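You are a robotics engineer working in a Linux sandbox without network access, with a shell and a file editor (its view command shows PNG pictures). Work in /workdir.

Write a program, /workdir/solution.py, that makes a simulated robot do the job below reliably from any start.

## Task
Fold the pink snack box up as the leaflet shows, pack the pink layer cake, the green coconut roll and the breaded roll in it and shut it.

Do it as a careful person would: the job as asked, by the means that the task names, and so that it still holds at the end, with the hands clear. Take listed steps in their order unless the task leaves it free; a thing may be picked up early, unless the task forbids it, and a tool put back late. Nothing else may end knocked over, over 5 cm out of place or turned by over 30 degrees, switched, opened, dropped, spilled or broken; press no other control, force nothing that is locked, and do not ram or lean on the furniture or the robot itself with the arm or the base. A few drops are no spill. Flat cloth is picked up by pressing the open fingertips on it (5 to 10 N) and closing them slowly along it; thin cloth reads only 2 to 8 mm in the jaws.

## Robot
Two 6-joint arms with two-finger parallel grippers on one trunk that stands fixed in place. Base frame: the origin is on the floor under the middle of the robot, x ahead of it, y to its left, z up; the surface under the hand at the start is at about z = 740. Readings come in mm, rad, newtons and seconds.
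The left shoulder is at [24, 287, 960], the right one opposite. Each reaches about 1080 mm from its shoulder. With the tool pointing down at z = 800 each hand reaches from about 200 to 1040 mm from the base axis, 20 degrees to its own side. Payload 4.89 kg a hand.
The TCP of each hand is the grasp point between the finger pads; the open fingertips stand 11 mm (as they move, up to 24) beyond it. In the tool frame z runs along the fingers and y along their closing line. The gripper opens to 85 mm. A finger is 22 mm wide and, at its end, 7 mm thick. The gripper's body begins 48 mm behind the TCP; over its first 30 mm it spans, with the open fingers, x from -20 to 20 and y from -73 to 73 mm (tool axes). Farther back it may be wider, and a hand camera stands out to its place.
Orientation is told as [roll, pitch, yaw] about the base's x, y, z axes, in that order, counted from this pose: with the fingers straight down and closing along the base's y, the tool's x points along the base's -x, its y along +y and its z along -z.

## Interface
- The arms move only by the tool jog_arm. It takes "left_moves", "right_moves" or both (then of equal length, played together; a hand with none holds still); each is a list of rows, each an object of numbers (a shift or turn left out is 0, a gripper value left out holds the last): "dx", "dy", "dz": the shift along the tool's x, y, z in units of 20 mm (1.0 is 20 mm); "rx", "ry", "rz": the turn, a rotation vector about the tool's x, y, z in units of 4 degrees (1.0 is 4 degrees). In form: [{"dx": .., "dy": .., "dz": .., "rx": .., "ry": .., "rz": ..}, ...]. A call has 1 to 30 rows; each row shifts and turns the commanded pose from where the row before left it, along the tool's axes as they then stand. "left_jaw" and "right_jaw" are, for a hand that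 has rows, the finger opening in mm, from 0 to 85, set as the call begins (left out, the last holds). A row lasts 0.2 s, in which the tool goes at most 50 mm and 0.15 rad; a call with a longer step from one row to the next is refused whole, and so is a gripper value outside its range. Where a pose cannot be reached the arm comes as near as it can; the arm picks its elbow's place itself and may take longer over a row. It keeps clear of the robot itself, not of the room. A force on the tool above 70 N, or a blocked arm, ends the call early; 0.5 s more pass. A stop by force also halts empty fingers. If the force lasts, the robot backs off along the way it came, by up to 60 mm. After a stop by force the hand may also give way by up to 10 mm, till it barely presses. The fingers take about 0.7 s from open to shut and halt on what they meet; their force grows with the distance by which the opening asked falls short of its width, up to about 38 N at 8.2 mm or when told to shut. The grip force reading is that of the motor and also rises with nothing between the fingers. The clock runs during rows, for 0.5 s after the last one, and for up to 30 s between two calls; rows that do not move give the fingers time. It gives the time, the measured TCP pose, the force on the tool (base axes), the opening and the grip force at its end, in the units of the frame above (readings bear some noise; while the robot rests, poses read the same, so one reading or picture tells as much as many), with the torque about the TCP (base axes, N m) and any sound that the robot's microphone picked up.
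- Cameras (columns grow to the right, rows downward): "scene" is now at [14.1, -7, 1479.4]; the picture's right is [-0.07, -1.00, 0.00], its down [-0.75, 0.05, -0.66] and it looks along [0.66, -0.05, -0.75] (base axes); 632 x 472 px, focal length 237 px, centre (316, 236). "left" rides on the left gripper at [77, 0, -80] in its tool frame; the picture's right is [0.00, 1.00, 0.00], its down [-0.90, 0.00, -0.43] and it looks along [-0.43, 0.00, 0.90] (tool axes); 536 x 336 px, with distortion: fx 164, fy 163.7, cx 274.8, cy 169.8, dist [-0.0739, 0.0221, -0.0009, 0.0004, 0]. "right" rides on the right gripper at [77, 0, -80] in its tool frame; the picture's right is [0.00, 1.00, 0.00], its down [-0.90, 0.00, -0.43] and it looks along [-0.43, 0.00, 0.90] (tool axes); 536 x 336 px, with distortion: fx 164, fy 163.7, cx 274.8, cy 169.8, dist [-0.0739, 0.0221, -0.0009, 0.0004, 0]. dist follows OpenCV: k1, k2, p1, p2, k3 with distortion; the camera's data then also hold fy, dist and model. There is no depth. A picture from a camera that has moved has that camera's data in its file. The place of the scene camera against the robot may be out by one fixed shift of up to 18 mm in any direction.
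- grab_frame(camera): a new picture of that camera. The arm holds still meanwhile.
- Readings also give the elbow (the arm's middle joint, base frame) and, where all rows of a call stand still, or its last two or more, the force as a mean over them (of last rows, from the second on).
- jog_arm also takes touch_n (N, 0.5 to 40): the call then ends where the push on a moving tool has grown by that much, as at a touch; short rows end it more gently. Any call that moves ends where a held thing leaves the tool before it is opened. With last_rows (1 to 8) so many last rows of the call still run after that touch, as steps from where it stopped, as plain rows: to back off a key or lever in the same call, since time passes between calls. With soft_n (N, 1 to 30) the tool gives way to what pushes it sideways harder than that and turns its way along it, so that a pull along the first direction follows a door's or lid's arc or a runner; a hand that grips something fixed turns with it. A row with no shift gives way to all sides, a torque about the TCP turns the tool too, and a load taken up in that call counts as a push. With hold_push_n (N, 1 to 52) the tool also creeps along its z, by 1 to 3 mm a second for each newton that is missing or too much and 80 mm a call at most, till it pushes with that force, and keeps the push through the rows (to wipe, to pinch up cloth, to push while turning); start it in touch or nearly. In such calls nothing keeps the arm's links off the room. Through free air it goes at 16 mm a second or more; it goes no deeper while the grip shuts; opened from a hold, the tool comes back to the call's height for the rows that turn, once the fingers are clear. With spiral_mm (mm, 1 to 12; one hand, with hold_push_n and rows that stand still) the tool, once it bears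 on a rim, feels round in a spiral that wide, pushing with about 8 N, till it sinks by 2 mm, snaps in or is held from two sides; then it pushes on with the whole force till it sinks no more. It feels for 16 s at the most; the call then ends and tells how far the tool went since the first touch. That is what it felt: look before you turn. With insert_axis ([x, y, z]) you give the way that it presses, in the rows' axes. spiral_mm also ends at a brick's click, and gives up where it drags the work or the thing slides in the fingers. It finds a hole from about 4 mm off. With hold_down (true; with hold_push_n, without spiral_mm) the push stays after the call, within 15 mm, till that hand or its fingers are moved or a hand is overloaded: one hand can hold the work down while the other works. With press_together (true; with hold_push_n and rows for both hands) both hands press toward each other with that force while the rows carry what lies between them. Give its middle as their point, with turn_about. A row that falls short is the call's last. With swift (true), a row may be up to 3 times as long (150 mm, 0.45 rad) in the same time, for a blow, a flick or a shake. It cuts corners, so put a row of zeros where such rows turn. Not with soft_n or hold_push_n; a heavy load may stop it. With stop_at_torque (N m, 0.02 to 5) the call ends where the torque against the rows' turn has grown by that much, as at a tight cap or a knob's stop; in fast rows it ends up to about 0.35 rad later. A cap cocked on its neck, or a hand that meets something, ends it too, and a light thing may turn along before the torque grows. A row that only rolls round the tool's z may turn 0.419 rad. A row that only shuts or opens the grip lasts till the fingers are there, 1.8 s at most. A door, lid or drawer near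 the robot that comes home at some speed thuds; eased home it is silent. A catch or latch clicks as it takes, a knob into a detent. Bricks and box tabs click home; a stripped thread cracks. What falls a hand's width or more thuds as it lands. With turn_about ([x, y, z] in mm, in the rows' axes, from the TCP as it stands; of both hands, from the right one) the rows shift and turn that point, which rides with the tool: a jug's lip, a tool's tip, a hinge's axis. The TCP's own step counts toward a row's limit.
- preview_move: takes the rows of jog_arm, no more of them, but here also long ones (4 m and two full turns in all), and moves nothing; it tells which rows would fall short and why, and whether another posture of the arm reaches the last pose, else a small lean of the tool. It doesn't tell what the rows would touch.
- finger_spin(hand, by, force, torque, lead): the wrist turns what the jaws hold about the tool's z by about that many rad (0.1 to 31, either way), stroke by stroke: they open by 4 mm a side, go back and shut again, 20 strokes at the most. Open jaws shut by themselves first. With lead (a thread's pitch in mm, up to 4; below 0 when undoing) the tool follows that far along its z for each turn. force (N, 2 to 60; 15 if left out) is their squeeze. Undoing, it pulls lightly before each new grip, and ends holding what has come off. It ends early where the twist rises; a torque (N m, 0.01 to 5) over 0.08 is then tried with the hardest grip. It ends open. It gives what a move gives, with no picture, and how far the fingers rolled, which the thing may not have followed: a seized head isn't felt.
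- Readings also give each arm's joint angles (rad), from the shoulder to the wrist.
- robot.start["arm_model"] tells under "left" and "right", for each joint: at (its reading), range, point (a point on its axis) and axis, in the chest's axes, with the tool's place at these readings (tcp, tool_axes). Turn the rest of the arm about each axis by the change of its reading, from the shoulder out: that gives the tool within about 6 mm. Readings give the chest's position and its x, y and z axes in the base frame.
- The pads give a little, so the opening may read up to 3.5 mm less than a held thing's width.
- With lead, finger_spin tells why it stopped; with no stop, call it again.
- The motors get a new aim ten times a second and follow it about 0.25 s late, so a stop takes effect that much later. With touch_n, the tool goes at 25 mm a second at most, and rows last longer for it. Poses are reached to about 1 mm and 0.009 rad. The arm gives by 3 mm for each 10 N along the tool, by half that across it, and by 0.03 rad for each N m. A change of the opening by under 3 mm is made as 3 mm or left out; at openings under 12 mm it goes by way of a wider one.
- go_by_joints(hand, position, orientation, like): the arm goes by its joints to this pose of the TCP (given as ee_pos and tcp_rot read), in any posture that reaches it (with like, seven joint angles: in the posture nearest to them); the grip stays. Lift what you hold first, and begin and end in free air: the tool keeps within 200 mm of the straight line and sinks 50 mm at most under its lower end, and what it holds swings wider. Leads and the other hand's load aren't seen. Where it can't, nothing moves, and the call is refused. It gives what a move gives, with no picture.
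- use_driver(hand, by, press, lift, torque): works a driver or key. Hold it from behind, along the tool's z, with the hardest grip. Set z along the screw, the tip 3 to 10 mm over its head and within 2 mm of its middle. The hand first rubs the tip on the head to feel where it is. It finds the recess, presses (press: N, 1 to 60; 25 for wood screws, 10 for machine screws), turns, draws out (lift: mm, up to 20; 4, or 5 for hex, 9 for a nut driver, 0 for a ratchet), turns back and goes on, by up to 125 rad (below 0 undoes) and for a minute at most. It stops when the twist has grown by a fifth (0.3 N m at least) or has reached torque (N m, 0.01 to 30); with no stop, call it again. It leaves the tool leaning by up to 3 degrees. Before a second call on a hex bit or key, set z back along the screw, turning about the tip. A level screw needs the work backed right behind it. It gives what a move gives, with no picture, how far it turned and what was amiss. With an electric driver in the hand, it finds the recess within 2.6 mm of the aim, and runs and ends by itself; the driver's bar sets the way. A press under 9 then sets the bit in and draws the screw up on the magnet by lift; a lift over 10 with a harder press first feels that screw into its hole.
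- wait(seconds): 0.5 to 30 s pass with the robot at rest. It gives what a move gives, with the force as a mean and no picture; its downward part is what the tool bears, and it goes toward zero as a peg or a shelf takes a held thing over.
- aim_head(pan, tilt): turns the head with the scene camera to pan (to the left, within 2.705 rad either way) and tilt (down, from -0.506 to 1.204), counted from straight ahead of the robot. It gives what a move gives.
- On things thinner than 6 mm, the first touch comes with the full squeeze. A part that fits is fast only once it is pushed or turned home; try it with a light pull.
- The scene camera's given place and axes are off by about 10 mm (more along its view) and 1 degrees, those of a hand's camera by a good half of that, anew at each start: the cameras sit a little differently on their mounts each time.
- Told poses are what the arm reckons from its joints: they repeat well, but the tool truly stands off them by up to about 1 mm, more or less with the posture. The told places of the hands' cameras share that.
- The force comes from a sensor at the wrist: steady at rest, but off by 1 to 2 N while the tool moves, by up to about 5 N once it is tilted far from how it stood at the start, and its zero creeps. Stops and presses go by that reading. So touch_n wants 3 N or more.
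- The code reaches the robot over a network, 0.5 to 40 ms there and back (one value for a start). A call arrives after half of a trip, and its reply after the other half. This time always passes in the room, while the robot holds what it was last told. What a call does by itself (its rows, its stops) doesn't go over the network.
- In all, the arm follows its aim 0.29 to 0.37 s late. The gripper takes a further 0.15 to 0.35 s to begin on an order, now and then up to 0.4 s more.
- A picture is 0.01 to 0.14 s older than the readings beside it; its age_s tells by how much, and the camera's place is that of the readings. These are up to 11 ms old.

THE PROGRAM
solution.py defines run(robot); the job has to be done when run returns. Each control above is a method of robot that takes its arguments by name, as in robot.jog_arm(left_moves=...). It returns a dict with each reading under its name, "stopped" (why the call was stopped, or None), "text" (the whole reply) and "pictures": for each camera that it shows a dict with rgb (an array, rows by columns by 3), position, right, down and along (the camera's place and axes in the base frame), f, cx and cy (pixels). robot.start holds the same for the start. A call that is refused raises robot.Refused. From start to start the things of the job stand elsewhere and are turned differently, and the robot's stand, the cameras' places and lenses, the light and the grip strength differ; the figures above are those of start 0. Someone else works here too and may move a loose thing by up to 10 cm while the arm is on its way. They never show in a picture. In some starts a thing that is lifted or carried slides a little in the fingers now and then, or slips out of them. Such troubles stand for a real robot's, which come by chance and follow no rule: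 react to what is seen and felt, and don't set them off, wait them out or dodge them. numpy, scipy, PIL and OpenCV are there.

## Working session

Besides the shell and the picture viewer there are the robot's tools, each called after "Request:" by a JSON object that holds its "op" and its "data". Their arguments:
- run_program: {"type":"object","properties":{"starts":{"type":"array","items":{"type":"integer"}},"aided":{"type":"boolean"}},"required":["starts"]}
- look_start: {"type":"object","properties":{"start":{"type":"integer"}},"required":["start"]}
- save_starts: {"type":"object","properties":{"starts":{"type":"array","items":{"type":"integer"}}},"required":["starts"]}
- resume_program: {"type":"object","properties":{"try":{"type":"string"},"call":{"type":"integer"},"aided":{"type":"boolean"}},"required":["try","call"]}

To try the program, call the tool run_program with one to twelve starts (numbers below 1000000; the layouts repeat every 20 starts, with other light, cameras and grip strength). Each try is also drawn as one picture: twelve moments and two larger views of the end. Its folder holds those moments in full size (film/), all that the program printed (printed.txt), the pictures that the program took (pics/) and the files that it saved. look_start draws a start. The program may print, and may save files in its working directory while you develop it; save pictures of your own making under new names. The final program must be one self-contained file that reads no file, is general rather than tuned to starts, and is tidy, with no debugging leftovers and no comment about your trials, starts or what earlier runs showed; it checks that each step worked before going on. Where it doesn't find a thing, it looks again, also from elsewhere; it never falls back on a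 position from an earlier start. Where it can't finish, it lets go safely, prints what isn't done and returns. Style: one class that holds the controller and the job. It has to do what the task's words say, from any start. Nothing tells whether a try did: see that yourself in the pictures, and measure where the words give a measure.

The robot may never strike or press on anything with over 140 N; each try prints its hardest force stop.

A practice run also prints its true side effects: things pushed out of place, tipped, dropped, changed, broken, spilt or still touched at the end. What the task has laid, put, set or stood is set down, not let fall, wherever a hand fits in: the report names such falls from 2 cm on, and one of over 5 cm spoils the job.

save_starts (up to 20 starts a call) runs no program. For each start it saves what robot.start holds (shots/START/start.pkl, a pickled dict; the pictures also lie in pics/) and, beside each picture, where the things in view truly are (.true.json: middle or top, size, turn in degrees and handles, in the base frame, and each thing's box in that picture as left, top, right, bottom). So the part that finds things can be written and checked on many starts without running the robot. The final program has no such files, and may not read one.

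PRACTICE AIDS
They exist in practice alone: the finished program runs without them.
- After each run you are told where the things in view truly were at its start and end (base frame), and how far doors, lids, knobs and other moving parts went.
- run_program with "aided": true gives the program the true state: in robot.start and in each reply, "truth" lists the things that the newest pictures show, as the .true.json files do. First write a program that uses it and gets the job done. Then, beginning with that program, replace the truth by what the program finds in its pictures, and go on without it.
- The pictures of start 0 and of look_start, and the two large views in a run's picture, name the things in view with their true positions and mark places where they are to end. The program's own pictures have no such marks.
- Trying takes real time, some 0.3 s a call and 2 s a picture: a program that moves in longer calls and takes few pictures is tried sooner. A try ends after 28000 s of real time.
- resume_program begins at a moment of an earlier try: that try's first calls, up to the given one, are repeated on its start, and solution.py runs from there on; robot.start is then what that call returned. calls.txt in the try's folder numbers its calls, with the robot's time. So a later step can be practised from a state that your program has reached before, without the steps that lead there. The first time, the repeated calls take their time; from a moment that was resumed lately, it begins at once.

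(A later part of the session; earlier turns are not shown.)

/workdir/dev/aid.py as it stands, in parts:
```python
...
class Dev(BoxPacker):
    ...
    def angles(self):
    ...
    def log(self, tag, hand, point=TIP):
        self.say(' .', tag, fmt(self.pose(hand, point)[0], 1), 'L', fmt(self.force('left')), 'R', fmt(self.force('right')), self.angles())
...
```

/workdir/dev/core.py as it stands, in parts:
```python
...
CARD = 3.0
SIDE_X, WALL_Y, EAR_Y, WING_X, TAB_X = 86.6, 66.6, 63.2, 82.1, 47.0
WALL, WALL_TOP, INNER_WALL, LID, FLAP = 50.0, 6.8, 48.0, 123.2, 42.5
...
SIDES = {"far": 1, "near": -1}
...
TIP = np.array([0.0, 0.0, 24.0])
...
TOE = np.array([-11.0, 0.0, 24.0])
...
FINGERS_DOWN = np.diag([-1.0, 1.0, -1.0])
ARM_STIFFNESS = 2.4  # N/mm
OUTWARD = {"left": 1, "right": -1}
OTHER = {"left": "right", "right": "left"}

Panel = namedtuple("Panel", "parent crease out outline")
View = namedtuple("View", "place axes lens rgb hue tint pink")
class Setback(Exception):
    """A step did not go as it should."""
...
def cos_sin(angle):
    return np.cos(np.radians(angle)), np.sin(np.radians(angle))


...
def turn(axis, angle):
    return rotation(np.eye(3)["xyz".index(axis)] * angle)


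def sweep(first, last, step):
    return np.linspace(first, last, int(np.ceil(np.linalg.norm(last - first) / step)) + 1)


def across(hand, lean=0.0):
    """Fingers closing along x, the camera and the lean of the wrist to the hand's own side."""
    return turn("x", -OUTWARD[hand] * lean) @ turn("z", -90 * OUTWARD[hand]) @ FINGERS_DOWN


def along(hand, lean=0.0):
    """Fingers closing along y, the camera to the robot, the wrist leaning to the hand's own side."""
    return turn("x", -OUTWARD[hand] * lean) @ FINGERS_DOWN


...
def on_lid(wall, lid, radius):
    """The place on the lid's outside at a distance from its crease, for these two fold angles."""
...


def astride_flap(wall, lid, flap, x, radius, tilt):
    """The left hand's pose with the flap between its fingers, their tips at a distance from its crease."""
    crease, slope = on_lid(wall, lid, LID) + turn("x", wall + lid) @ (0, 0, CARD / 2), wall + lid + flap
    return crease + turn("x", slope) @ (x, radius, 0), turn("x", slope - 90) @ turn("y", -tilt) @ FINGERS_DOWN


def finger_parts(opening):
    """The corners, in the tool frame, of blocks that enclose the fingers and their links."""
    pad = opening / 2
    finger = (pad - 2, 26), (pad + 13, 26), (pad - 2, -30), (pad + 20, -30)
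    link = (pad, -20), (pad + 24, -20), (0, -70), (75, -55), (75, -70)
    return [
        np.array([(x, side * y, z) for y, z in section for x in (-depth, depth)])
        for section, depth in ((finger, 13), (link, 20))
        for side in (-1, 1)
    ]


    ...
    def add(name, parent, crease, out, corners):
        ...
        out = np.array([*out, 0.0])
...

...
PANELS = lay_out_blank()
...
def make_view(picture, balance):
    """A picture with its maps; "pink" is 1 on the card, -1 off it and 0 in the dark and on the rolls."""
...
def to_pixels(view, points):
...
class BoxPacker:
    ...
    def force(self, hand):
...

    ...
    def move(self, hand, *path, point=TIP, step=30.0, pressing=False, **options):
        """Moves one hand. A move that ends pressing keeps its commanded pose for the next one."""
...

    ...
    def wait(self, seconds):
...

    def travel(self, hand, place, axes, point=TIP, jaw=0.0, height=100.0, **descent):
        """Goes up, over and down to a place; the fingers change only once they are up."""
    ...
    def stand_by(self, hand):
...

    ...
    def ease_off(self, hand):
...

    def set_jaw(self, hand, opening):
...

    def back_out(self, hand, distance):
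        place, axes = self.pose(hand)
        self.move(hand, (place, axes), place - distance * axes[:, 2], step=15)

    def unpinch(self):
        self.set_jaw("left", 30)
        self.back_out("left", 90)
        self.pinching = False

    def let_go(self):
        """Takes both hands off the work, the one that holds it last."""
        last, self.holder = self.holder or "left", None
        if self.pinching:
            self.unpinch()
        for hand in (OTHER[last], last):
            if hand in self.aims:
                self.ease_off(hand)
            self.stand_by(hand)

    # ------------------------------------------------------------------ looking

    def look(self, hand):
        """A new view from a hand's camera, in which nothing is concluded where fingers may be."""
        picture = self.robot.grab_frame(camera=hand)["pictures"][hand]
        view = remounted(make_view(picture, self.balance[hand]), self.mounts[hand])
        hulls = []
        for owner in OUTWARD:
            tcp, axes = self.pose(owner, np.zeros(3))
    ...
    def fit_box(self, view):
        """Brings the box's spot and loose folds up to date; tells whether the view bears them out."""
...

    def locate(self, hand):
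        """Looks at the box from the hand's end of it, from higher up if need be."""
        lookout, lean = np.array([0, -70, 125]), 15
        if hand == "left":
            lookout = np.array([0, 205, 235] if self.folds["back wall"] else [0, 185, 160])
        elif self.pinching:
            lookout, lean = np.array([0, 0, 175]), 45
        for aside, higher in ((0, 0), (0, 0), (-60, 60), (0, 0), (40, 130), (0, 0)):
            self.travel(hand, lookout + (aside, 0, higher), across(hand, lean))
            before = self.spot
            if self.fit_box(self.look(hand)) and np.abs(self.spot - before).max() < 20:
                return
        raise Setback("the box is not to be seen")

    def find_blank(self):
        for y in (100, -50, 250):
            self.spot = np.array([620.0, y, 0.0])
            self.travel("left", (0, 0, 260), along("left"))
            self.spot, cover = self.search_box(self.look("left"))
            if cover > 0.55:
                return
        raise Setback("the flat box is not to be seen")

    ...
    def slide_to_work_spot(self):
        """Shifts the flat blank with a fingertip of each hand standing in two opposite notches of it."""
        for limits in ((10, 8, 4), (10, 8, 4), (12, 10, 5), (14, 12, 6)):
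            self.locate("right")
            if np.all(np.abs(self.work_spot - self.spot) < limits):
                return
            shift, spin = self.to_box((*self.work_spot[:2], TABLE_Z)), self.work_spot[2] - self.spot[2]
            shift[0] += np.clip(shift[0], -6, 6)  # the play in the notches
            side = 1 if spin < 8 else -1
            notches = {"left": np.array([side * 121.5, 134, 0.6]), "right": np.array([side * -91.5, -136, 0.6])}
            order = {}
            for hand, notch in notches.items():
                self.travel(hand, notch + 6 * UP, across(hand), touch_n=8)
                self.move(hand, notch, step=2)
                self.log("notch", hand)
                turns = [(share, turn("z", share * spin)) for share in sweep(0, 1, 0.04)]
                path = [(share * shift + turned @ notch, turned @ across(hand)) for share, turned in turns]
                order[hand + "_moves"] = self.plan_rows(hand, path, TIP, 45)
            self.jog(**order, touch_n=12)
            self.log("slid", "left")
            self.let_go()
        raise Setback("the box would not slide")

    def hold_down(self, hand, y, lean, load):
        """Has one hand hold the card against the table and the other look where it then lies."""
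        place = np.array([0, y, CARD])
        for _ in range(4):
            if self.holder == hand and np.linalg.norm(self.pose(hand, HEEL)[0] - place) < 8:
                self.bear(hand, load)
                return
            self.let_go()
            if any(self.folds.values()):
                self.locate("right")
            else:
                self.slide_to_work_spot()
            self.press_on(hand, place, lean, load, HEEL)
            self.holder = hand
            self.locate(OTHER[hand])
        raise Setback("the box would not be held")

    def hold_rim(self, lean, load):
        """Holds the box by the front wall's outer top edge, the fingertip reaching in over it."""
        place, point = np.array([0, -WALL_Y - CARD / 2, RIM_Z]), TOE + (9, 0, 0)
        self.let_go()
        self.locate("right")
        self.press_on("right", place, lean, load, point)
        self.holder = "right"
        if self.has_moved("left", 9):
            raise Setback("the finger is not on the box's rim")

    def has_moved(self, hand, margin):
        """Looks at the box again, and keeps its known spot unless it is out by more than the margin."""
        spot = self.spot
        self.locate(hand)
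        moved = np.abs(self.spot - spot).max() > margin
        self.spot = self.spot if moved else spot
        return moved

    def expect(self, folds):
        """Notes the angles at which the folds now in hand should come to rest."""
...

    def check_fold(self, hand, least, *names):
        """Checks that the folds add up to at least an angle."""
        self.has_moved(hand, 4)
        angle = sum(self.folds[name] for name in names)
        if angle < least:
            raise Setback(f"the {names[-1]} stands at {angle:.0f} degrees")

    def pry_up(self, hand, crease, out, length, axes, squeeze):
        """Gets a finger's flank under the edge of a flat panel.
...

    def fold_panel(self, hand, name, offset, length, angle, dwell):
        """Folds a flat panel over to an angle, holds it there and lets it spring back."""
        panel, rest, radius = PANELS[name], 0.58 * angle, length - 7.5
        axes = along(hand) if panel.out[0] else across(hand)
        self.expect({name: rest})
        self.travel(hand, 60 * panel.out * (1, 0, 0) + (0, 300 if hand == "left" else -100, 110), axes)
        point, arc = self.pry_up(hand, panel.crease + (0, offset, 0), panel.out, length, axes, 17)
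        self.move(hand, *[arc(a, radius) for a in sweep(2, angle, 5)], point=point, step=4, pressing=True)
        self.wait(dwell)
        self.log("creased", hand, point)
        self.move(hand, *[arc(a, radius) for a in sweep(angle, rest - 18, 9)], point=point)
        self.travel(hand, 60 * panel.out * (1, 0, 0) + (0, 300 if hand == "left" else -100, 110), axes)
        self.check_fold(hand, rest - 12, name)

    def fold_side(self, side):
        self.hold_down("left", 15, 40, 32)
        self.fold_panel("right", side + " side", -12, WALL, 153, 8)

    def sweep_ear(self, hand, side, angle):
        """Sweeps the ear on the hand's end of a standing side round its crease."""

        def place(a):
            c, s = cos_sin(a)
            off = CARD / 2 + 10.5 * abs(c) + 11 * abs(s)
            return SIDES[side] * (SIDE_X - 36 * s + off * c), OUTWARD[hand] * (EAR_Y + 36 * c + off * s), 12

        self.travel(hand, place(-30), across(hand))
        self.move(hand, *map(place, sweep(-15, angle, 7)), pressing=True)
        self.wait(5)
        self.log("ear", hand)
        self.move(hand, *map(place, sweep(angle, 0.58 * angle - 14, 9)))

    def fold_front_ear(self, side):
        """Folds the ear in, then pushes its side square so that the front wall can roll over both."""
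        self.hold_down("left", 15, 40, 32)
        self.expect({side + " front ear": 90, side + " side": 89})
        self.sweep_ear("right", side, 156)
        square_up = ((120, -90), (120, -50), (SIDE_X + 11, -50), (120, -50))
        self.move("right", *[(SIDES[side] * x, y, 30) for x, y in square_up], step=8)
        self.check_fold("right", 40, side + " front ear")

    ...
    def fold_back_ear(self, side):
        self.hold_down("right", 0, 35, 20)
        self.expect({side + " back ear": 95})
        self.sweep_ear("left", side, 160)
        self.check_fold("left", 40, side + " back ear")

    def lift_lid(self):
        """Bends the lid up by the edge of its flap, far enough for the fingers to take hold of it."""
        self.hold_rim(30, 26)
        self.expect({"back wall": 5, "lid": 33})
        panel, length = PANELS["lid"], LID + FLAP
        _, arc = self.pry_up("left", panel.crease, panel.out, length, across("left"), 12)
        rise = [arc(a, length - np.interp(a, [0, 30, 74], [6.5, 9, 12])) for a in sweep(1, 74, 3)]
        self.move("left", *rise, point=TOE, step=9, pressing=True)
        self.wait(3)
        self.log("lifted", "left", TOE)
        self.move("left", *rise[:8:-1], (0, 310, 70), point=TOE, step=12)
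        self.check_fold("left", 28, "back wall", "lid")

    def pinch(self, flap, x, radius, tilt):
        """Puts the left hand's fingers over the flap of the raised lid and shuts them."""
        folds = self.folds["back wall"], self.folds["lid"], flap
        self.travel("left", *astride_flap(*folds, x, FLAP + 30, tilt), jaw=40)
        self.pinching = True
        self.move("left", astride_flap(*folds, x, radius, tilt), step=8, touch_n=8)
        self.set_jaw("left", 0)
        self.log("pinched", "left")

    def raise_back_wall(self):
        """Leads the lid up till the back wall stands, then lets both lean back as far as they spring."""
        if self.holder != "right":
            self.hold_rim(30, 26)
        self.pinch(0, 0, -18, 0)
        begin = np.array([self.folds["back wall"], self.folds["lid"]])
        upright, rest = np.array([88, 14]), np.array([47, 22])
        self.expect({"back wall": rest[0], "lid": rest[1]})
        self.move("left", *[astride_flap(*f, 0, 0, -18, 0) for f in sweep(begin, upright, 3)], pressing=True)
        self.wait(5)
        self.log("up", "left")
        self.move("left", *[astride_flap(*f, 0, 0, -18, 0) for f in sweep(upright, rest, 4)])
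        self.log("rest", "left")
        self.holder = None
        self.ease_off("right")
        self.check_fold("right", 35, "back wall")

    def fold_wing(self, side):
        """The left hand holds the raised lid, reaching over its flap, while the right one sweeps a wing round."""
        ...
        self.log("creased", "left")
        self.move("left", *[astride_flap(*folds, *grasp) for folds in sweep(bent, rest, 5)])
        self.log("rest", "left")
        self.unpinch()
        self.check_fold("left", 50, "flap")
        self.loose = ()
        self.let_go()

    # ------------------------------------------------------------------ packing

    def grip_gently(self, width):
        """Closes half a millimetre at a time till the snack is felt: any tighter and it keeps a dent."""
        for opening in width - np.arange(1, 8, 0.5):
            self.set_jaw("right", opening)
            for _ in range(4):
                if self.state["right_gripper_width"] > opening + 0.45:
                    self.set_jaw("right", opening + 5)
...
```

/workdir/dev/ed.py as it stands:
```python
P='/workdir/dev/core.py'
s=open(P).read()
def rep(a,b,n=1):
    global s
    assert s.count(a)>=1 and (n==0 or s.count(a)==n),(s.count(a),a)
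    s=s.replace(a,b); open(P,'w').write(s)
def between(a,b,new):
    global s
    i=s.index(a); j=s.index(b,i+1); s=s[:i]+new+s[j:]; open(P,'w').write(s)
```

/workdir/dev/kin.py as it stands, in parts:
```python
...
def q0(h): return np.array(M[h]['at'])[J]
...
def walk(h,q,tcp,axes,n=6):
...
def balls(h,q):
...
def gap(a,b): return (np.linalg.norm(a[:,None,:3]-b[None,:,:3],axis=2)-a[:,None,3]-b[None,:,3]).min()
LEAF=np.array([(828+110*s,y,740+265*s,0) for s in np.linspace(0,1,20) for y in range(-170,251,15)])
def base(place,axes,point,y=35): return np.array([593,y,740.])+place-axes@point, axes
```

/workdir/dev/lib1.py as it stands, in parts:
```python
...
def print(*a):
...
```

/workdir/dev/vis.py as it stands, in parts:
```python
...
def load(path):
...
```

```bash
cd /workdir; dev/pr 1 700
```

```text
/workdir/runs/073_start100
433 == lift_lid call 200
443 fit 1 r err -0.4,-2.7,0.2 FBE 95/95
453 fit 2 l err -0.5,-0.1,-0.6 FBE 95/95
469 . pried 19 0.6,256.2,91.7 L 1,11,5 R -2,-8,24 FW=90 WT=93 IW=86 LID=32 FLA=8 FS=90 FBE=95 NS=90 NBE=96 (593,33,-1)
485 . lifted -0,161.3,147.6 L -1,1,-1 R -2,-6,25 BW=13 LID=61 FLA=3 (593,34,-1)
494 fit 3 l err -0.2,0.8,-0.5 BW 0/-0 LID 30/30
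494 == raise_back_wall call 230
504 . pinched -0.5,208.4,54.9 L 0,0,-3 R -2,-5,25 BW=1 LID=30 FLA=-0
518 . up -0.3,48.1,155.2 L -1,3,-2 R -1,-5,25 BW=88 LID=15 (592,36,-1)
521 . rest 0.4,139.2,137.3 L 1,2,1 R -1,-3,24 BW=50 LID=19 (593,36,-2)
526 fit 4 r err -0.3,-1,-0.4 BW 48/47 LID 21/22
526 == fold_wing near call 241
528 every row is in reach 
532 . outside -139.2,151,104.3 L 0,0,-2 R -1,-1,0 BW=46 LID=22 (591,31,-2)
536 . 30 -116.3,120.5,118.1 L 3,-1,-0 R -4,0,-2 BW=44 NWG=42 (594,30,-1)
548 . creased -50.5,115.4,120.5 L 2,2,-2 R -3,-3,1 LID=24 NWG=155 (592,31,-2)
556 fit 5 r err -0.3,0.7,-0.3 NWG 92/91
556 == fold_wing far call 251
558 every row is in reach 
561 . outside 141.1,148.5,107.0 L 0,-0,-2 R 0,-1,0 BW=42 NWG=91 (591,30,-2)
566 . 30 114.9,120.8,117.8 L -2,-3,-1 R 2,3,0 FWG=41 (587,28,-4)
578 . creased 49.8,115.6,119.4 L -2,2,-2 R 2,-2,2 FWG=156 (589,30,-2)
585 fit 6 r err -0.3,-0.1,-0.4 FWG 93/92
585 == fold_flap call 261
596 fit 7 r err -0.7,-3.2,-0.6 BW 48/43 LID 21/26 FLA 0/-0
611 fit 8 l err -0.7,1.3,-0.5 BW 44/42 LID 26/26 FLA -2/-0
620 . pinched -35,154,170.7 L 0,1,-1 R -0,-1,-0 LID=28 FLA=-4 FWG=92 (591,32,-3)
630 . creased -35.6,168.2,130.4 L -3,-1,2 R 0,-0,0 BW=36 LID=54 FLA=97 (590,54,-3)
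634 . rest -35.3,132.2,167.8 L -2,-0,-0 R -0,-1,0 BW=41 LID=34 FLA=56 (590,36,-3)
641 fit 9 l err -0.4,-0.1,0.4 BW 38/41 LID 35/31 FLA 44/54
641 SETBACK fold_flap the flap stands at 44 degrees
```

```bash
cd /workdir; python - <<'E'
import sys; sys.path.insert(0,'/workdir/dev')
from kin import *
import kin
np.set_printoptions(precision=0,suppress=True,linewidth=200)
ims=[]
for f in ('runs/002_start0/leaf4.pkl','runs/003_start0/leaf2.pkl'):
    p=pickle.load(open(f,'rb')); v=make_view(p,np.ones(3)); im=p['rgb'].copy()
    for top,col in ((938,(255,0,0)),(961,(0,255,0))):
        P=np.vstack([sweep(np.array(a,float),np.array(b,float),12) for a,b in (((828,-170,740),(top,-170,1005)),((top,-170,1005),(top,250,1005)),((top,250,1005),(828,250,740)),((828,250,740),(828,-170,740)))])
        for u in to_pixels(v,P): cv2.circle(im,tuple(int(x) for x in u),1,col,-1)
    ims.append(im)
for n in (6,9):
    d=pickle.load(open(f'runs/073_start100/s{n:03d}.pkl','rb')); ims.append(cv2.imdecode(d['pic']['png'],1))
cv2.imwrite('v/a.png',np.vstack([np.hstack(ims[:2]),np.hstack(ims[2:])])[:,:,::-1])
def pose(phi,steep,lam,a,r):
    L=turn('x',phi); c,s=cos_sin(a)
    return on_lid(47,phi-47,81)+L@(WING_X+r*c,0,r*s), L@turn('y',lam)@across('right',steep-90)
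q=walk('right',q0('right'),*base(np.array([117.7,115.5,117.7]),pose(52,60,30,0,0)[1],TIP,25)); print('stuck',np.degrees(q))
for steep in (60,70,80):
  for lam in (20,25,30):
    out=[]
    for Y,phi in ((-55,69),(35,69),(75,69),(75,62)):
        e=[];g=[];q=q0('right')
        for a in (30,0,-18):
            q=walk('right',q,*base(*pose(phi,steep,lam,a,62),TOE,Y)); e.append(np.degrees(q[2])); g.append(gap(balls('right',q),LEAF))
        out.append('el %3.0f j6 %3.0f gap %3.0f'%(min(e),np.degrees(q[4]),min(g)))
    print(steep,lam,' | '.join(out))
E
```

```text
stuck [ 24.  78.   2.  62.  64. -91.]
60 20 el  54 j6  50 gap  59 | el  39 j6  50 gap  59 | el  30 j6  49 gap  59 | el  15 j6  56 gap  58
60 25 el  46 j6  51 gap  53 | el  29 j6  50 gap  53 | el  13 j6  49 gap  54 | el  -0 j6  55 gap  57
60 30 el  36 j6  52 gap  44 | el   8 j6  50 gap  44 | el  -0 j6  49 gap  52 | el  -0 j6  54 gap  60
70 20 el  56 j6  41 gap  53 | el  44 j6  40 gap  53 | el  37 j6  40 gap  53 | el  28 j6  46 gap  53
70 25 el  48 j6  42 gap  41 | el  34 j6  40 gap  41 | el  23 j6  39 gap  41 | el   6 j6  46 gap  47
70 30 el  37 j6  43 gap  20 | el  17 j6  41 gap  20 | el  -0 j6  40 gap  23 | el  -0 j6  45 gap  41
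80 20 el  58 j6  31 gap  43 | el  48 j6  30 gap  43 | el  41 j6  30 gap  44 | el  36 j6  36 gap  47
80 25 el  49 j6  33 gap  21 | el  37 j6  31 gap  21 | el  29 j6  30 gap  21 | el  22 j6  36 gap  29
80 30 el  37 j6  35 gap  -1 | el  21 j6  32 gap  -1 | el  -0 j6  31 gap  -1 | el  -0 j6  36 gap  14
```

View /workdir/v/a.png

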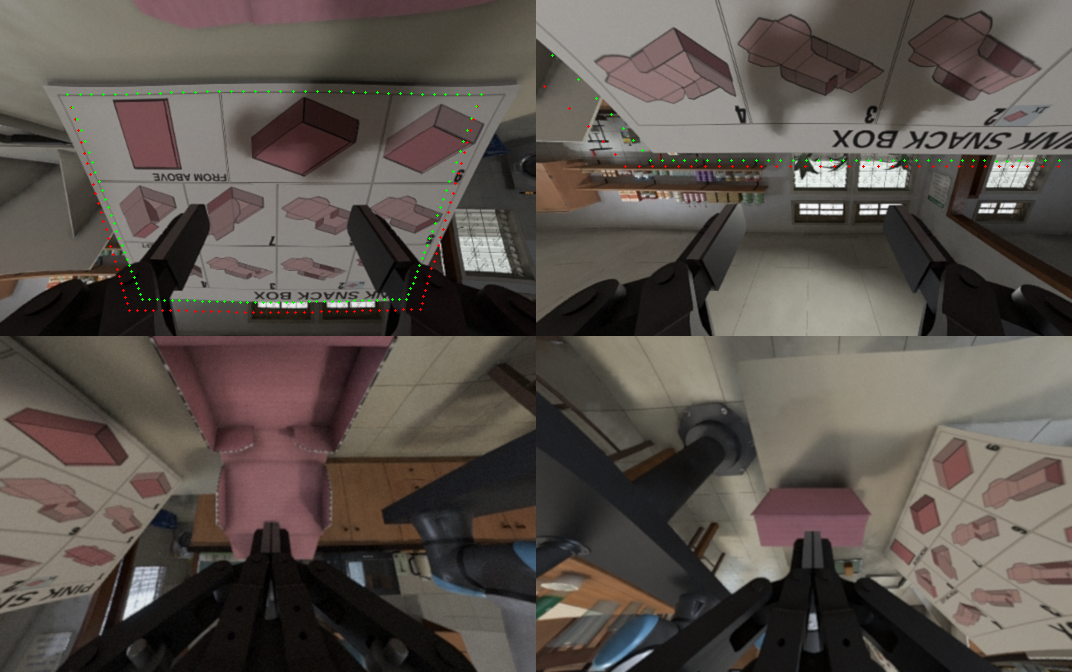

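```bash
cd /workdir; python - <<'E'
import sys; sys.path.insert(0,'dev')
from ed import *
import ed
rep('''Panel = namedtuple("Panel"''','''# The places of the fingertips from which the hands look at the box.
Lookout = namedtuple("Lookout", "hand place lean")
FRONT = Lookout("right", (0, -70, 125), 15)
BACK = Lookout("left", (0, 185, 160), 15)
ABOVE_LID = Lookout("left", (0, 205, 235), 15)
FACING_LID = Lookout("right", (0, -25, 190), 52)

Panel = namedtuple("Panel"''')
rep('''ARM_STIFFNESS = 2.4''','''Pinch = namedtuple("Pinch", "x radius tilt")  # the radius is counted outward from the flap's crease
LID_PINCH = Pinch(0, -18, 0)
FLAP_PINCH = Pinch(-35, 21, 20)  # tilted, so that the wrist swings past the other hand
ARM_STIFFNESS = 2.4''')
between("def astride_flap(","def finger_parts",'''def pinch_pose(pinch, wall, lid, flap=0.0):
    """The left hand's pose when it reaches over the flap's edge, for these three fold angles."""
    crease = on_lid(wall, lid, LID) + turn("x", wall + lid) @ (0, 0, CARD / 2)
    slope = turn("x", wall + lid + flap)
    return crease + slope @ (pinch.x, pinch.radius, 0), slope @ turn("z", pinch.tilt) @ along("left", 90)


''')
between("    def back_out(","    # ------------------------------------------------------------------ looking",'''    def unpinch(self):
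        self.set_jaw("left", 30)
        place, axes = self.pose("left")
        self.move("left", (place, axes), place - 85 * axes[:, 2], step=15)
        self.pinching = False
        self.travel("left", ABOVE_LID.place, across("left", ABOVE_LID.lean))

    def let_go(self):
        """Takes both hands off the work, the one that holds it last."""
        last, self.holder = self.holder or "left", None
        for hand in (OTHER[last], last):
            if hand == "left" and self.pinching:
                self.unpinch()
            elif hand in self.aims:
                self.ease_off(hand)
            self.stand_by(hand)

''')
between("    def locate(self, hand):","    def find_blank",'''    def locate(self, lookout):
        """Looks at the box from a lookout, from higher up if need be."""
        hand, place, lean = lookout
        for aside, higher in ((0, 0), (0, 0), (-60, 60), (0, 0), (40, 130), (0, 0)):
            self.travel(hand, np.add(place, (aside, 0, higher)), across(hand, lean))
            before = self.spot
            if self.fit_box(self.look(hand)) and np.abs(self.spot - before).max() < 20:
                return
        raise Setback("the box is not to be seen")

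''')
rep('self.locate("right")','self.locate(FRONT)',0)
rep('self.locate(OTHER[hand])','self.locate(FRONT if hand == "left" else BACK)')
rep('''        if self.has_moved("left", 9):''','''        self.log("rim", "right", point)
        if self.has_moved(ABOVE_LID, 9) or self.force("right")[2] < load / 2:''')
rep('''    def has_moved(self, hand, margin):''','''    def has_moved(self, lookout, margin):''')
rep('''        self.locate(hand)
''','''        self.locate(lookout)
''')
rep('def check_fold(self, hand, least','def check_fold(self, lookout, least')
rep('self.has_moved(hand, 4)','self.has_moved(lookout, 4)')
between("    def fold_panel(","    def sweep_ear(",'''    def fold_side(self, side):
        """Folds a side wall well past square, holds it there and lets it spring back."""
        name, axes, radius = side + " side", along("right"), WALL - 7.5
        panel, clear = PANELS[name], (60 * SIDES[side], -100, 110)
        self.hold_down("left", 15, 40, 32)
        self.expect({name: 89})
        self.travel("right", clear, axes)
        point, arc = self.pry_up("right", panel.crease - (0, 12, 0), panel.out, WALL, axes, 17)
        self.move("right", *[arc(a, radius) for a in sweep(2, 153, 5)], point=point, step=4, pressing=True)
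        self.wait(8)
        self.log("creased", "right", point)
        self.move("right", *[arc(a, radius) for a in sweep(153, 71, 9)], point=point)
        self.travel("right", clear, axes)
        self.check_fold(FRONT, 77, name)

''')
between("    def lift_lid(","    # ------------------------------------------------------------------ packing",'''    def lift_lid(self):
        """Bends the lid up by the edge of its flap, far enough for the fingers to take hold of it."""
        self.hold_down("right", 0, 35, 26)
        self.expect({"back wall": 0, "lid": 34})
        panel, length = PANELS["lid"], LID + FLAP
        _, arc = self.pry_up("left", panel.crease, panel.out, length, across("left"), 13)
        rise = [arc(a, length - np.interp(a, [0, 30, 80], [6.5, 9, 12])) for a in sweep(1, 80, 3)]
        self.move("left", *rise, point=TOE, step=9, pressing=True)
        self.wait(3)
        self.log("lifted", "left", TOE)
        self.move("left", *rise[:8:-1], (0, 310, 70), point=TOE, step=12)
        self.check_fold(ABOVE_LID, 26, "back wall", "lid")

    def take_hold(self, pinch):
        """Looks how the lifted lid stands, puts the left hand's fingers over its flap and shuts them."""
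        self.loose = ("back wall", "lid", "flap") if pinch == FLAP_PINCH else ("back wall", "lid")
        self.locate(ABOVE_LID)
        folds = [self.folds[name] for name in self.loose]
        place, axes = pinch_pose(pinch, *folds)
        self.travel("left", place - (FLAP + 30 - pinch.radius) * axes[:, 2], axes, jaw=40)
        self.pinching = True
        self.move("left", (place, axes), step=8, touch_n=8)
        self.set_jaw("left", 0)
        self.log("pinched", "left")

    def bend_by(self, pinch, bent, rest, dwell):
        """Takes hold, leads the folds up to the fingers to the bent angles and eases them back to rest."""
        self.take_hold(pinch)
        folds = np.array([self.folds[name] for name in self.loose])
        self.expect(dict(zip(self.loose, rest)))
        self.move("left", *[pinch_pose(pinch, *stage) for stage in sweep(folds, bent, 4)], pressing=True)
        self.wait(dwell)
        self.log("bent", "left")
        self.move("left", *[pinch_pose(pinch, *stage) for stage in sweep(np.array(bent), rest, 4)])
        self.log("rest", "left")

    def raise_back_wall(self):
        """Stands the back wall up by the lid, which then stays in the left hand."""
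        self.hold_down("right", 0, 35, 26)
        self.bend_by(LID_PINCH, (89, 10), (49, 21), 6)
        self.holder = "left"
        self.ease_off("right")
        self.check_fold(FACING_LID, 33, "back wall")

    def fold_wing(self, side):
        """The right hand gets behind a wing of the held lid and sweeps it round its crease."""
        if not self.pinching:
            self.take_hold(LID_PINCH)
        self.expect({side + " wing": 93})
        grip, axes = self.pose("left")
        slope = axes @ along("left", 90).T

        def pose(angle, radius):
            c, s = cos_sin(angle)
            off = CARD / 2 + 7 * abs(cos_sin(angle + 20)[0])
            place = SIDES[side] * (WING_X + radius * c + off * s), -24, radius * s - off * c
            return grip + slope @ place, slope @ turn("y", 20 * SIDES[side]) @ across("right", -18)

        self.travel("right", *pose(100, 90), TOE)
        self.move("right", *[pose(a, 62) for a in sweep(90, -16, 25)], point=TOE, step=12)
        self.log("outside", "right", TOE)
        fold = [pose(a, np.interp(a, [-20, 15], [46, 35])) for a in sweep(-20, 160, 5)]
        self.move("right", *fold, point=TOE, step=4, pressing=True)
        self.wait(6)
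        self.log("creased", "right", TOE)
        self.move("right", *[pose(a, 35) for a in sweep(160, 75, 9)], pose(75, 90), point=TOE)
        self.check_fold(FACING_LID, 82, side + " wing")

    def fold_flap(self):
        """Creases the flap only part of the way: its spring against the front wall keeps the lid shut."""
        self.hold_rim(32, 20)
        self.bend_by(FLAP_PINCH, (40, 10, 115), (46, 22, 63), 2)
        self.let_go()
        self.check_fold(FACING_LID, 48, "flap")
        self.loose = ()

''')
rep('self.check_fold("right", ','self.check_fold(FRONT, ',0)
rep('self.check_fold("left", ','self.check_fold(BACK, ')
E
grep -n "locate(\|check_fold(\|has_moved(" dev/core.py | cut -c1-110 | tr -s ' ' | tr '\n' ';'
python - <<'E'
import sys; sys.path.insert(0,'/workdir/dev')
from core import *
s=46+20+30
print(np.allclose(pinch_pose(FLAP_PINCH,46,20,30)[1], turn('x',s-90)@turn('y',-20)@FINGERS_DOWN))
for a in (0,70,90,160):
    n=np.array([np.sin(np.radians(a)),-np.cos(np.radians(a))]); e=np.array([np.cos(np.radians(20)),-np.sin(np.radians(20))])
    print(a, round(7*abs(n@e),1), round(7*abs(cos_sin(a+20)[0]),1), round(7*abs(cos_sin(a+20)[1]),1))
E
```

```text
499: def locate(self, lookout):;598: self.locate(FRONT);627: self.locate(FRONT);632: self.locate(FRONT if hand == "left" else BACK);639: self.locate(FRONT);643: if self.has_moved(ABOVE_LID, 9) or self.force("right")[2] < load / 2:;646: def has_moved(self, lookout, margin):;649: self.locate(lookout);659: def check_fold(self, lookout, least, *names):;661: self.has_moved(lookout, 4);713: self.check_fold(FRONT, 77, name);736: self.check_fold(FRONT, 40, side + " front ear");749: self.check_fold(FRONT, 15, "front wall");774: self.check_fold(FRONT, 78, "front wall");805: self.check_fold(BACK, 40, side + " back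 ear");818: self.check_fold(ABOVE_LID, 26, "back wall", "lid");823: self.locate(ABOVE_LID);849: self.check_fold(FACING_LID, 33, "back wall");873: self.check_fold(FACING_LID, 82, side + " wing");880: self.check_fold(FACING_LID, 48, "flap");1005: self.locate(FRONT);1063: self.check_fold(FRONT, 163, "back wall", "lid");1066: self.check_fold(FRONT, 172, "back wall", "lid");True
0 2.4 6.6 2.4
70 7.0 0.0 7.0
90 6.6 2.4 6.6
160 0.0 7.0 0.0
```

```bash
cd /workdir; python - <<'E'
import sys; sys.path.insert(0,'dev')
from ed import *
rep("abs(cos_sin(angle + 20)[0])","abs(cos_sin(angle + 20)[1])")
E
dev/t78 066_start100 200
```

```text
(no output)
```

Request:
{"op": "resume_program", "data": {"try": "066_start100", "call": 200, "aided": true}}

```text
start 100: the program ran to its end; ended at 633 s after 85 calls; force stops 0; side effects: none; picture: runs/074_start100/film.png
truly, at the start (base frame, mm): pink snack box middle [639.0, 79.0, 741.0], turned 4.0 degrees; pink layer cake middle [565.0, -247.0, 754.0], turned -90.0 degrees; pink snack box inside top [639.0, 81.0, 743.0], turned 4.0 degrees; green coconut roll middle [640.0, -241.0, 755.0], turned -86.0 degrees; breaded roll middle [715.0, -235.0, 755.0], turned -82.0 degrees; pink snack box left back ear middle [521.0, 162.0, 741.0], turned to 0.0 degrees (shut 90.0, open 0.0); pink snack box left side middle [528.0, 71.0, 741.0], turned to -0.0 degrees (shut 90.0, open 0.0); pink snack box back wall middle [632.0, 171.0, 741.0], turned to -0.0 degrees (shut 90.0, open 0.0); pink snack box left lid wing middle [525.0, 253.0, 741.0], turned to 0.0 degrees (shut 90.0, open 0.0); steel cake dish middle [640.0, -241.0, 744.0], turned -86.0 degrees; pink snack box lid middle [626.0, 257.0, 741.0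], turned to -0.0 degrees (shut 90.0, open 0.0); pink snack box left front ear middle [535.0, -21.0, 741.0], turned to -0.0 degrees (shut 90.0, open 0.0); square bamboo tray middle [638.0, -480.0, 751.0], turned -90.0 degrees; pink snack box front wall middle [646.0, -12.0, 741.0], turned to -0.0 degrees (shut 90.0, open 0.0); pink snack box wall top middle [648.0, -41.0, 741.0], turned to -0.0 degrees (shut 90.0, open 0.0); pink snack box right back ear middle [744.0, 179.0, 741.0], turned to 0.0 degrees (shut 90.0, open 0.0)
truly, at the end (base frame, mm): pink snack box middle [593.0, 36.0, 742.0], turned -2.0 degrees; pink layer cake middle [565.0, -247.0, 754.0], turned -90.0 degrees; pink snack box inside top [593.0, 37.0, 743.0], turned -2.0 degrees; green coconut roll middle [640.0, -241.0, 755.0], turned -86.0 degrees; breaded roll middle [715.0, -235.0, 755.0], turned -82.0 degrees; pink snack box wall top middle [591.0, -28.0, 791.0], turned to 93.0 degrees (shut 90.0, open 0.0); pink snack box lid flap middle [597.0, 170.0, 905.0], turned to 60.2 degrees (shut 90.0, open 0.0); pink snack box inner wall middle [591.0, -24.0, 767.0], turned to 86.2 degrees (shut 90.0, open 0.0); pink snack box front wall middle [591.0, -31.0, 767.0], turned to 89.4 degrees (shut 90.0, open 0.0); pink snack box lid middle [597.0, 162.0, 832.0], turned to 29.5 degrees (shut 90.0, open 0.0); pink snack box left side middle [507.0, 38.0, 767.0], turned to 89.9 degrees (shut 90.0, open 0.0); pink snack box right side middle [680.0, 33.0, 767.0], turned to 89.9 degrees (shut 90.0, open 0.0); pink snack box left lid wing middle [515.0, 148.0, 841.0], turned to 92.3 degrees (shut 90.0, open 0.0); pink snack box right lid wing middle [678.0, 143.0, 841.0], turned to 92.1 degrees (shut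 90.0, open 0.0); pink snack box left back ear middle [537.0, 98.0, 767.0], turned to 96.0 degrees (shut 90.0, open 0.0); pink snack box right back ear middle [654.0, 95.0, 767.0], turned to 94.5 degrees (shut 90.0, open 0.0)
truly, parts that move: pink snack box left back ear turns from 90 (shut) to 0 (open) degrees: 0 at the start, 0 to 96.2 on the way, 96 at the end; pink snack box left side turns from 90 (shut) to 0 (open) degrees: -0 at the start, -0 to 90 on the way, 89.9 at the end; pink snack box back wall turns from 90 (shut) to 0 (open) degrees: -0 at the start, -0 to 82.2 on the way, 40.2 at the end; pink snack box left lid wing turns from 90 (shut) to 0 (open) degrees: 0 at the start, 0 to 156.6 on the way, 92.3 at the end; pink snack box lid turns from 90 (shut) to 0 (open) degrees: -0 at the start, -0 to 66.7 on the way, 29.5 at the end; pink snack box left front ear turns from 90 (shut) to 0 (open) degrees: -0 at the start, -0 to -0 on the way, -0 at the end; pink snack box front wall turns from 90 (shut) to 0 (open) degrees: -0 at the start, -0 to 89.5 on the way, 89.4 at the end; pink snack box wall top turns from 90 (shut) to 0 (open) degrees: -0 at the start, -0 to 93.1 on the way, 93 at the end
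```

```bash
cd /workdir; dev/pr 1 700
```

```text
/workdir/runs/074_start100
433 == lift_lid call 200
449 . pried 14 0.5,255.1,90.9 L 1,11,5 R -1,-7,26 FW=89 WT=93 IW=86 LID=31 FLA=9 FS=90 FBE=95 NS=90 NBE=96 (593,34,-1)
466 . lifted -0.9,145.5,151.8 L 1,1,-0 R -1,-6,26 BW=13 LID=67 FLA=3
475 fit 1 l err -0.4,0.8,-0.5 BW 1/0 LID 33/33
475 == raise_back_wall call 216
478 fit 2 l err -0.4,0.8,-0.5 BW 0/0 LID 33/33
488 . pinched -0.2,204.7,60.0 L 1,0,-1 R 0,2,28 BW=0 LID=33 FLA=0 (593,35,-1)
500 . bent 0.3,51.1,156.0 L 1,2,2 R -0,1,28 BW=82 LID=19 FLA=-2 (593,34,-2)
503 . rest 0.5,135.3,138.3 L 2,2,1 R -0,0,28 BW=45 LID=26
508 fit 3 r err -0.7,-0.6,0.3 BW 43/43 LID 28/27
508 == fold_wing near call 230
514 . outside -141.5,148.6,107.7 L 0,1,-1 R -0,-1,1 BW=43 FLA=-0 (593,31,-2)
530 . creased -49.5,116.6,120.0 L 2,2,-1 R -2,-3,1 BW=41 LID=29 NWG=157
536 fit 4 r err -0.3,-0.5,0.5 NWG 94/92
536 == fold_wing far call 239
542 . outside 141.4,149.6,108.9 L 1,0,-1 R 0,-0,1 NWG=92 (593,30,-2)
558 . creased 50.5,117.8,120.6 L -1,1,-2 R 2,-2,2 FWG=157 (592,31,-1)
565 fit 5 r err -0.3,-1.4,0.3 FWG 93/92
565 == fold_flap call 248
579 fit 6 r err -0.3,-2.5,-0.3 FWG 93/92
588 . rim 0.7,-70.1,48.5 L 0,-0,-0 R 0,-1,19 (593,31,-2)
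591 fit 7 l err -0.2,2.5,0.3 FWG 93/92
592 fit 8 l err 0.1,1.4,0.3 BW 41/41 LID 30/30 FLA -3/-0
601 . pinched -35.1,151.2,170.5 L 0,1,-1 R -0,-1,19 FLA=-2 FWG=92
611 . bent -34.6,163.3,133.1 L -2,-2,0 R -0,-2,15 BW=28 LID=25 FLA=110 (593,34,-2)
615 . rest -34.5,134.2,167.6 L -2,-0,-0 R 0,-2,13 BW=40 LID=29 FLA=60 (593,35,-2)
633 fit 9 r err 0,-3,0.1 BW 40/40 LID 30/30 FLA 63/60
```

```bash
cd /workdir; grep -h "swung" runs/06[26]_*/log.txt | awk '{print $8}' | tr '\n' ' '; echo; grep -h "\. up" runs/06[26]_*/log.txt | awk '{print $8}' | tr '\n' ' '; echo; python - <<'E'
import sys; sys.path.insert(0,'/workdir/dev')
from kin import *
from core import pinch_pose, Pinch
np.set_printoptions(precision=0,suppress=True,linewidth=200)
holds=((0,32),(0,20),(45,20),(60,20),(45,24))
print(holds)
for Y in (-55,35,72):
  brs=[balls('right',walk('right',q0('right'),*base(np.array([x,-70,50.]),across('right',lean),TIP,Y))) for x,lean in holds]
  for end in ((40,10,115),(42,4,117)):
    for P in (Pinch(-35,21,20),Pinch(-45,21,22)):
        q=q0('left')
        for f in ((41,30,0),(41,20,60),end):
            q=walk('left',q,*base(*pinch_pose(P,*f),TIP,Y))
        print(Y,end,tuple(P),'gaps',np.array([gap(balls('left',q),br) for br in brs]),np.degrees(q))
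E
```

```text
-0,-1,13 1,-2,13 -1,-2,14 1,-3,13 -0,-3,13 -0,-2,13 1,-1,11 1,-3,12 -0,-1,13 -1,-1,14 1,-2,12 0,-2,12 0,-2,11 -1,-2,14 
1,-1,20 1,-0,20 1,-0,21 0,-1,21 1,-0,20 0,-2,22 0,-0,21 0,-1,21 0,0,21 -0,-1,21 0,-2,20 1,-0,21 -1,-2,20 0,-1,21 0,-1,22 -0,-1,21 
((0, 32), (0, 20), (45, 20), (60, 20), (45, 24))
-55 (40, 10, 115) (-35, 21, 20) gaps [48. 32. 45. 52. 49.] [ 42.  46.  81.  71. 154.  64.]
-55 (40, 10, 115) (-45, 21, 22) gaps [55. 39. 57. 65. 61.] [ 43.  44.  85.  74. 155.  63.]
-55 (42, 4, 117) (-35, 21, 20) gaps [53. 34. 46. 53. 51.] [ 42.  44.  84.  77. 154.  60.]
-55 (42, 4, 117) (-45, 21, 22) gaps [60. 41. 58. 67. 63.] [ 43.  43.  87.  80. 155.  60.]
35 (40, 10, 115) (-35, 21, 20) gaps [48. 36. 53. 60. 58.] [ 36.  38.  98.  90. 159.  54.]
35 (40, 10, 115) (-45, 21, 22) gaps [61. 48. 65. 73. 70.] [ 37.  37. 101.  93. 160.  52.]
35 (42, 4, 117) (-35, 21, 20) gaps [54. 42. 56. 62. 62.] [ 35.  37. 101.  96. 158.  50.]
35 (42, 4, 117) (-45, 21, 22) gaps [67. 51. 68. 75. 73.] [ 36.  36. 104. 100. 159.  48.]
72 (40, 10, 115) (-35, 21, 20) gaps [48. 36. 57. 64. 62.] [ 33.  36. 105. 100. 161.  48.]
72 (40, 10, 115) (-45, 21, 22) gaps [61. 50. 69. 77. 74.] [ 34.  35. 108. 104. 162.  45.]
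72 (42, 4, 117) (-35, 21, 20) gaps [54. 42. 60. 66. 66.] [ 32.  35. 107. 107. 160.  43.]
72 (42, 4, 117) (-45, 21, 22) gaps [67. 55. 72. 80. 78.] [ 33.  34. 110. 112. 161.  40.]
```

```bash
cd /workdir; python - <<'E'
import sys; sys.path.insert(0,'dev')
from ed import *
rep("Pinch(-35, 21, 20)","Pinch(-45, 21, 22)")
rep("self.hold_rim(32, 20)","self.hold_rim(22, 22)")
rep("(40, 10, 115), (46, 22, 63), 2)","(42, 3, 119), (47, 22, 65), 2)")
rep("(89, 10), (49, 21), 6)","(93, 3), (51, 19), 6)")
E
dev/full
```

```text
(no output)
```

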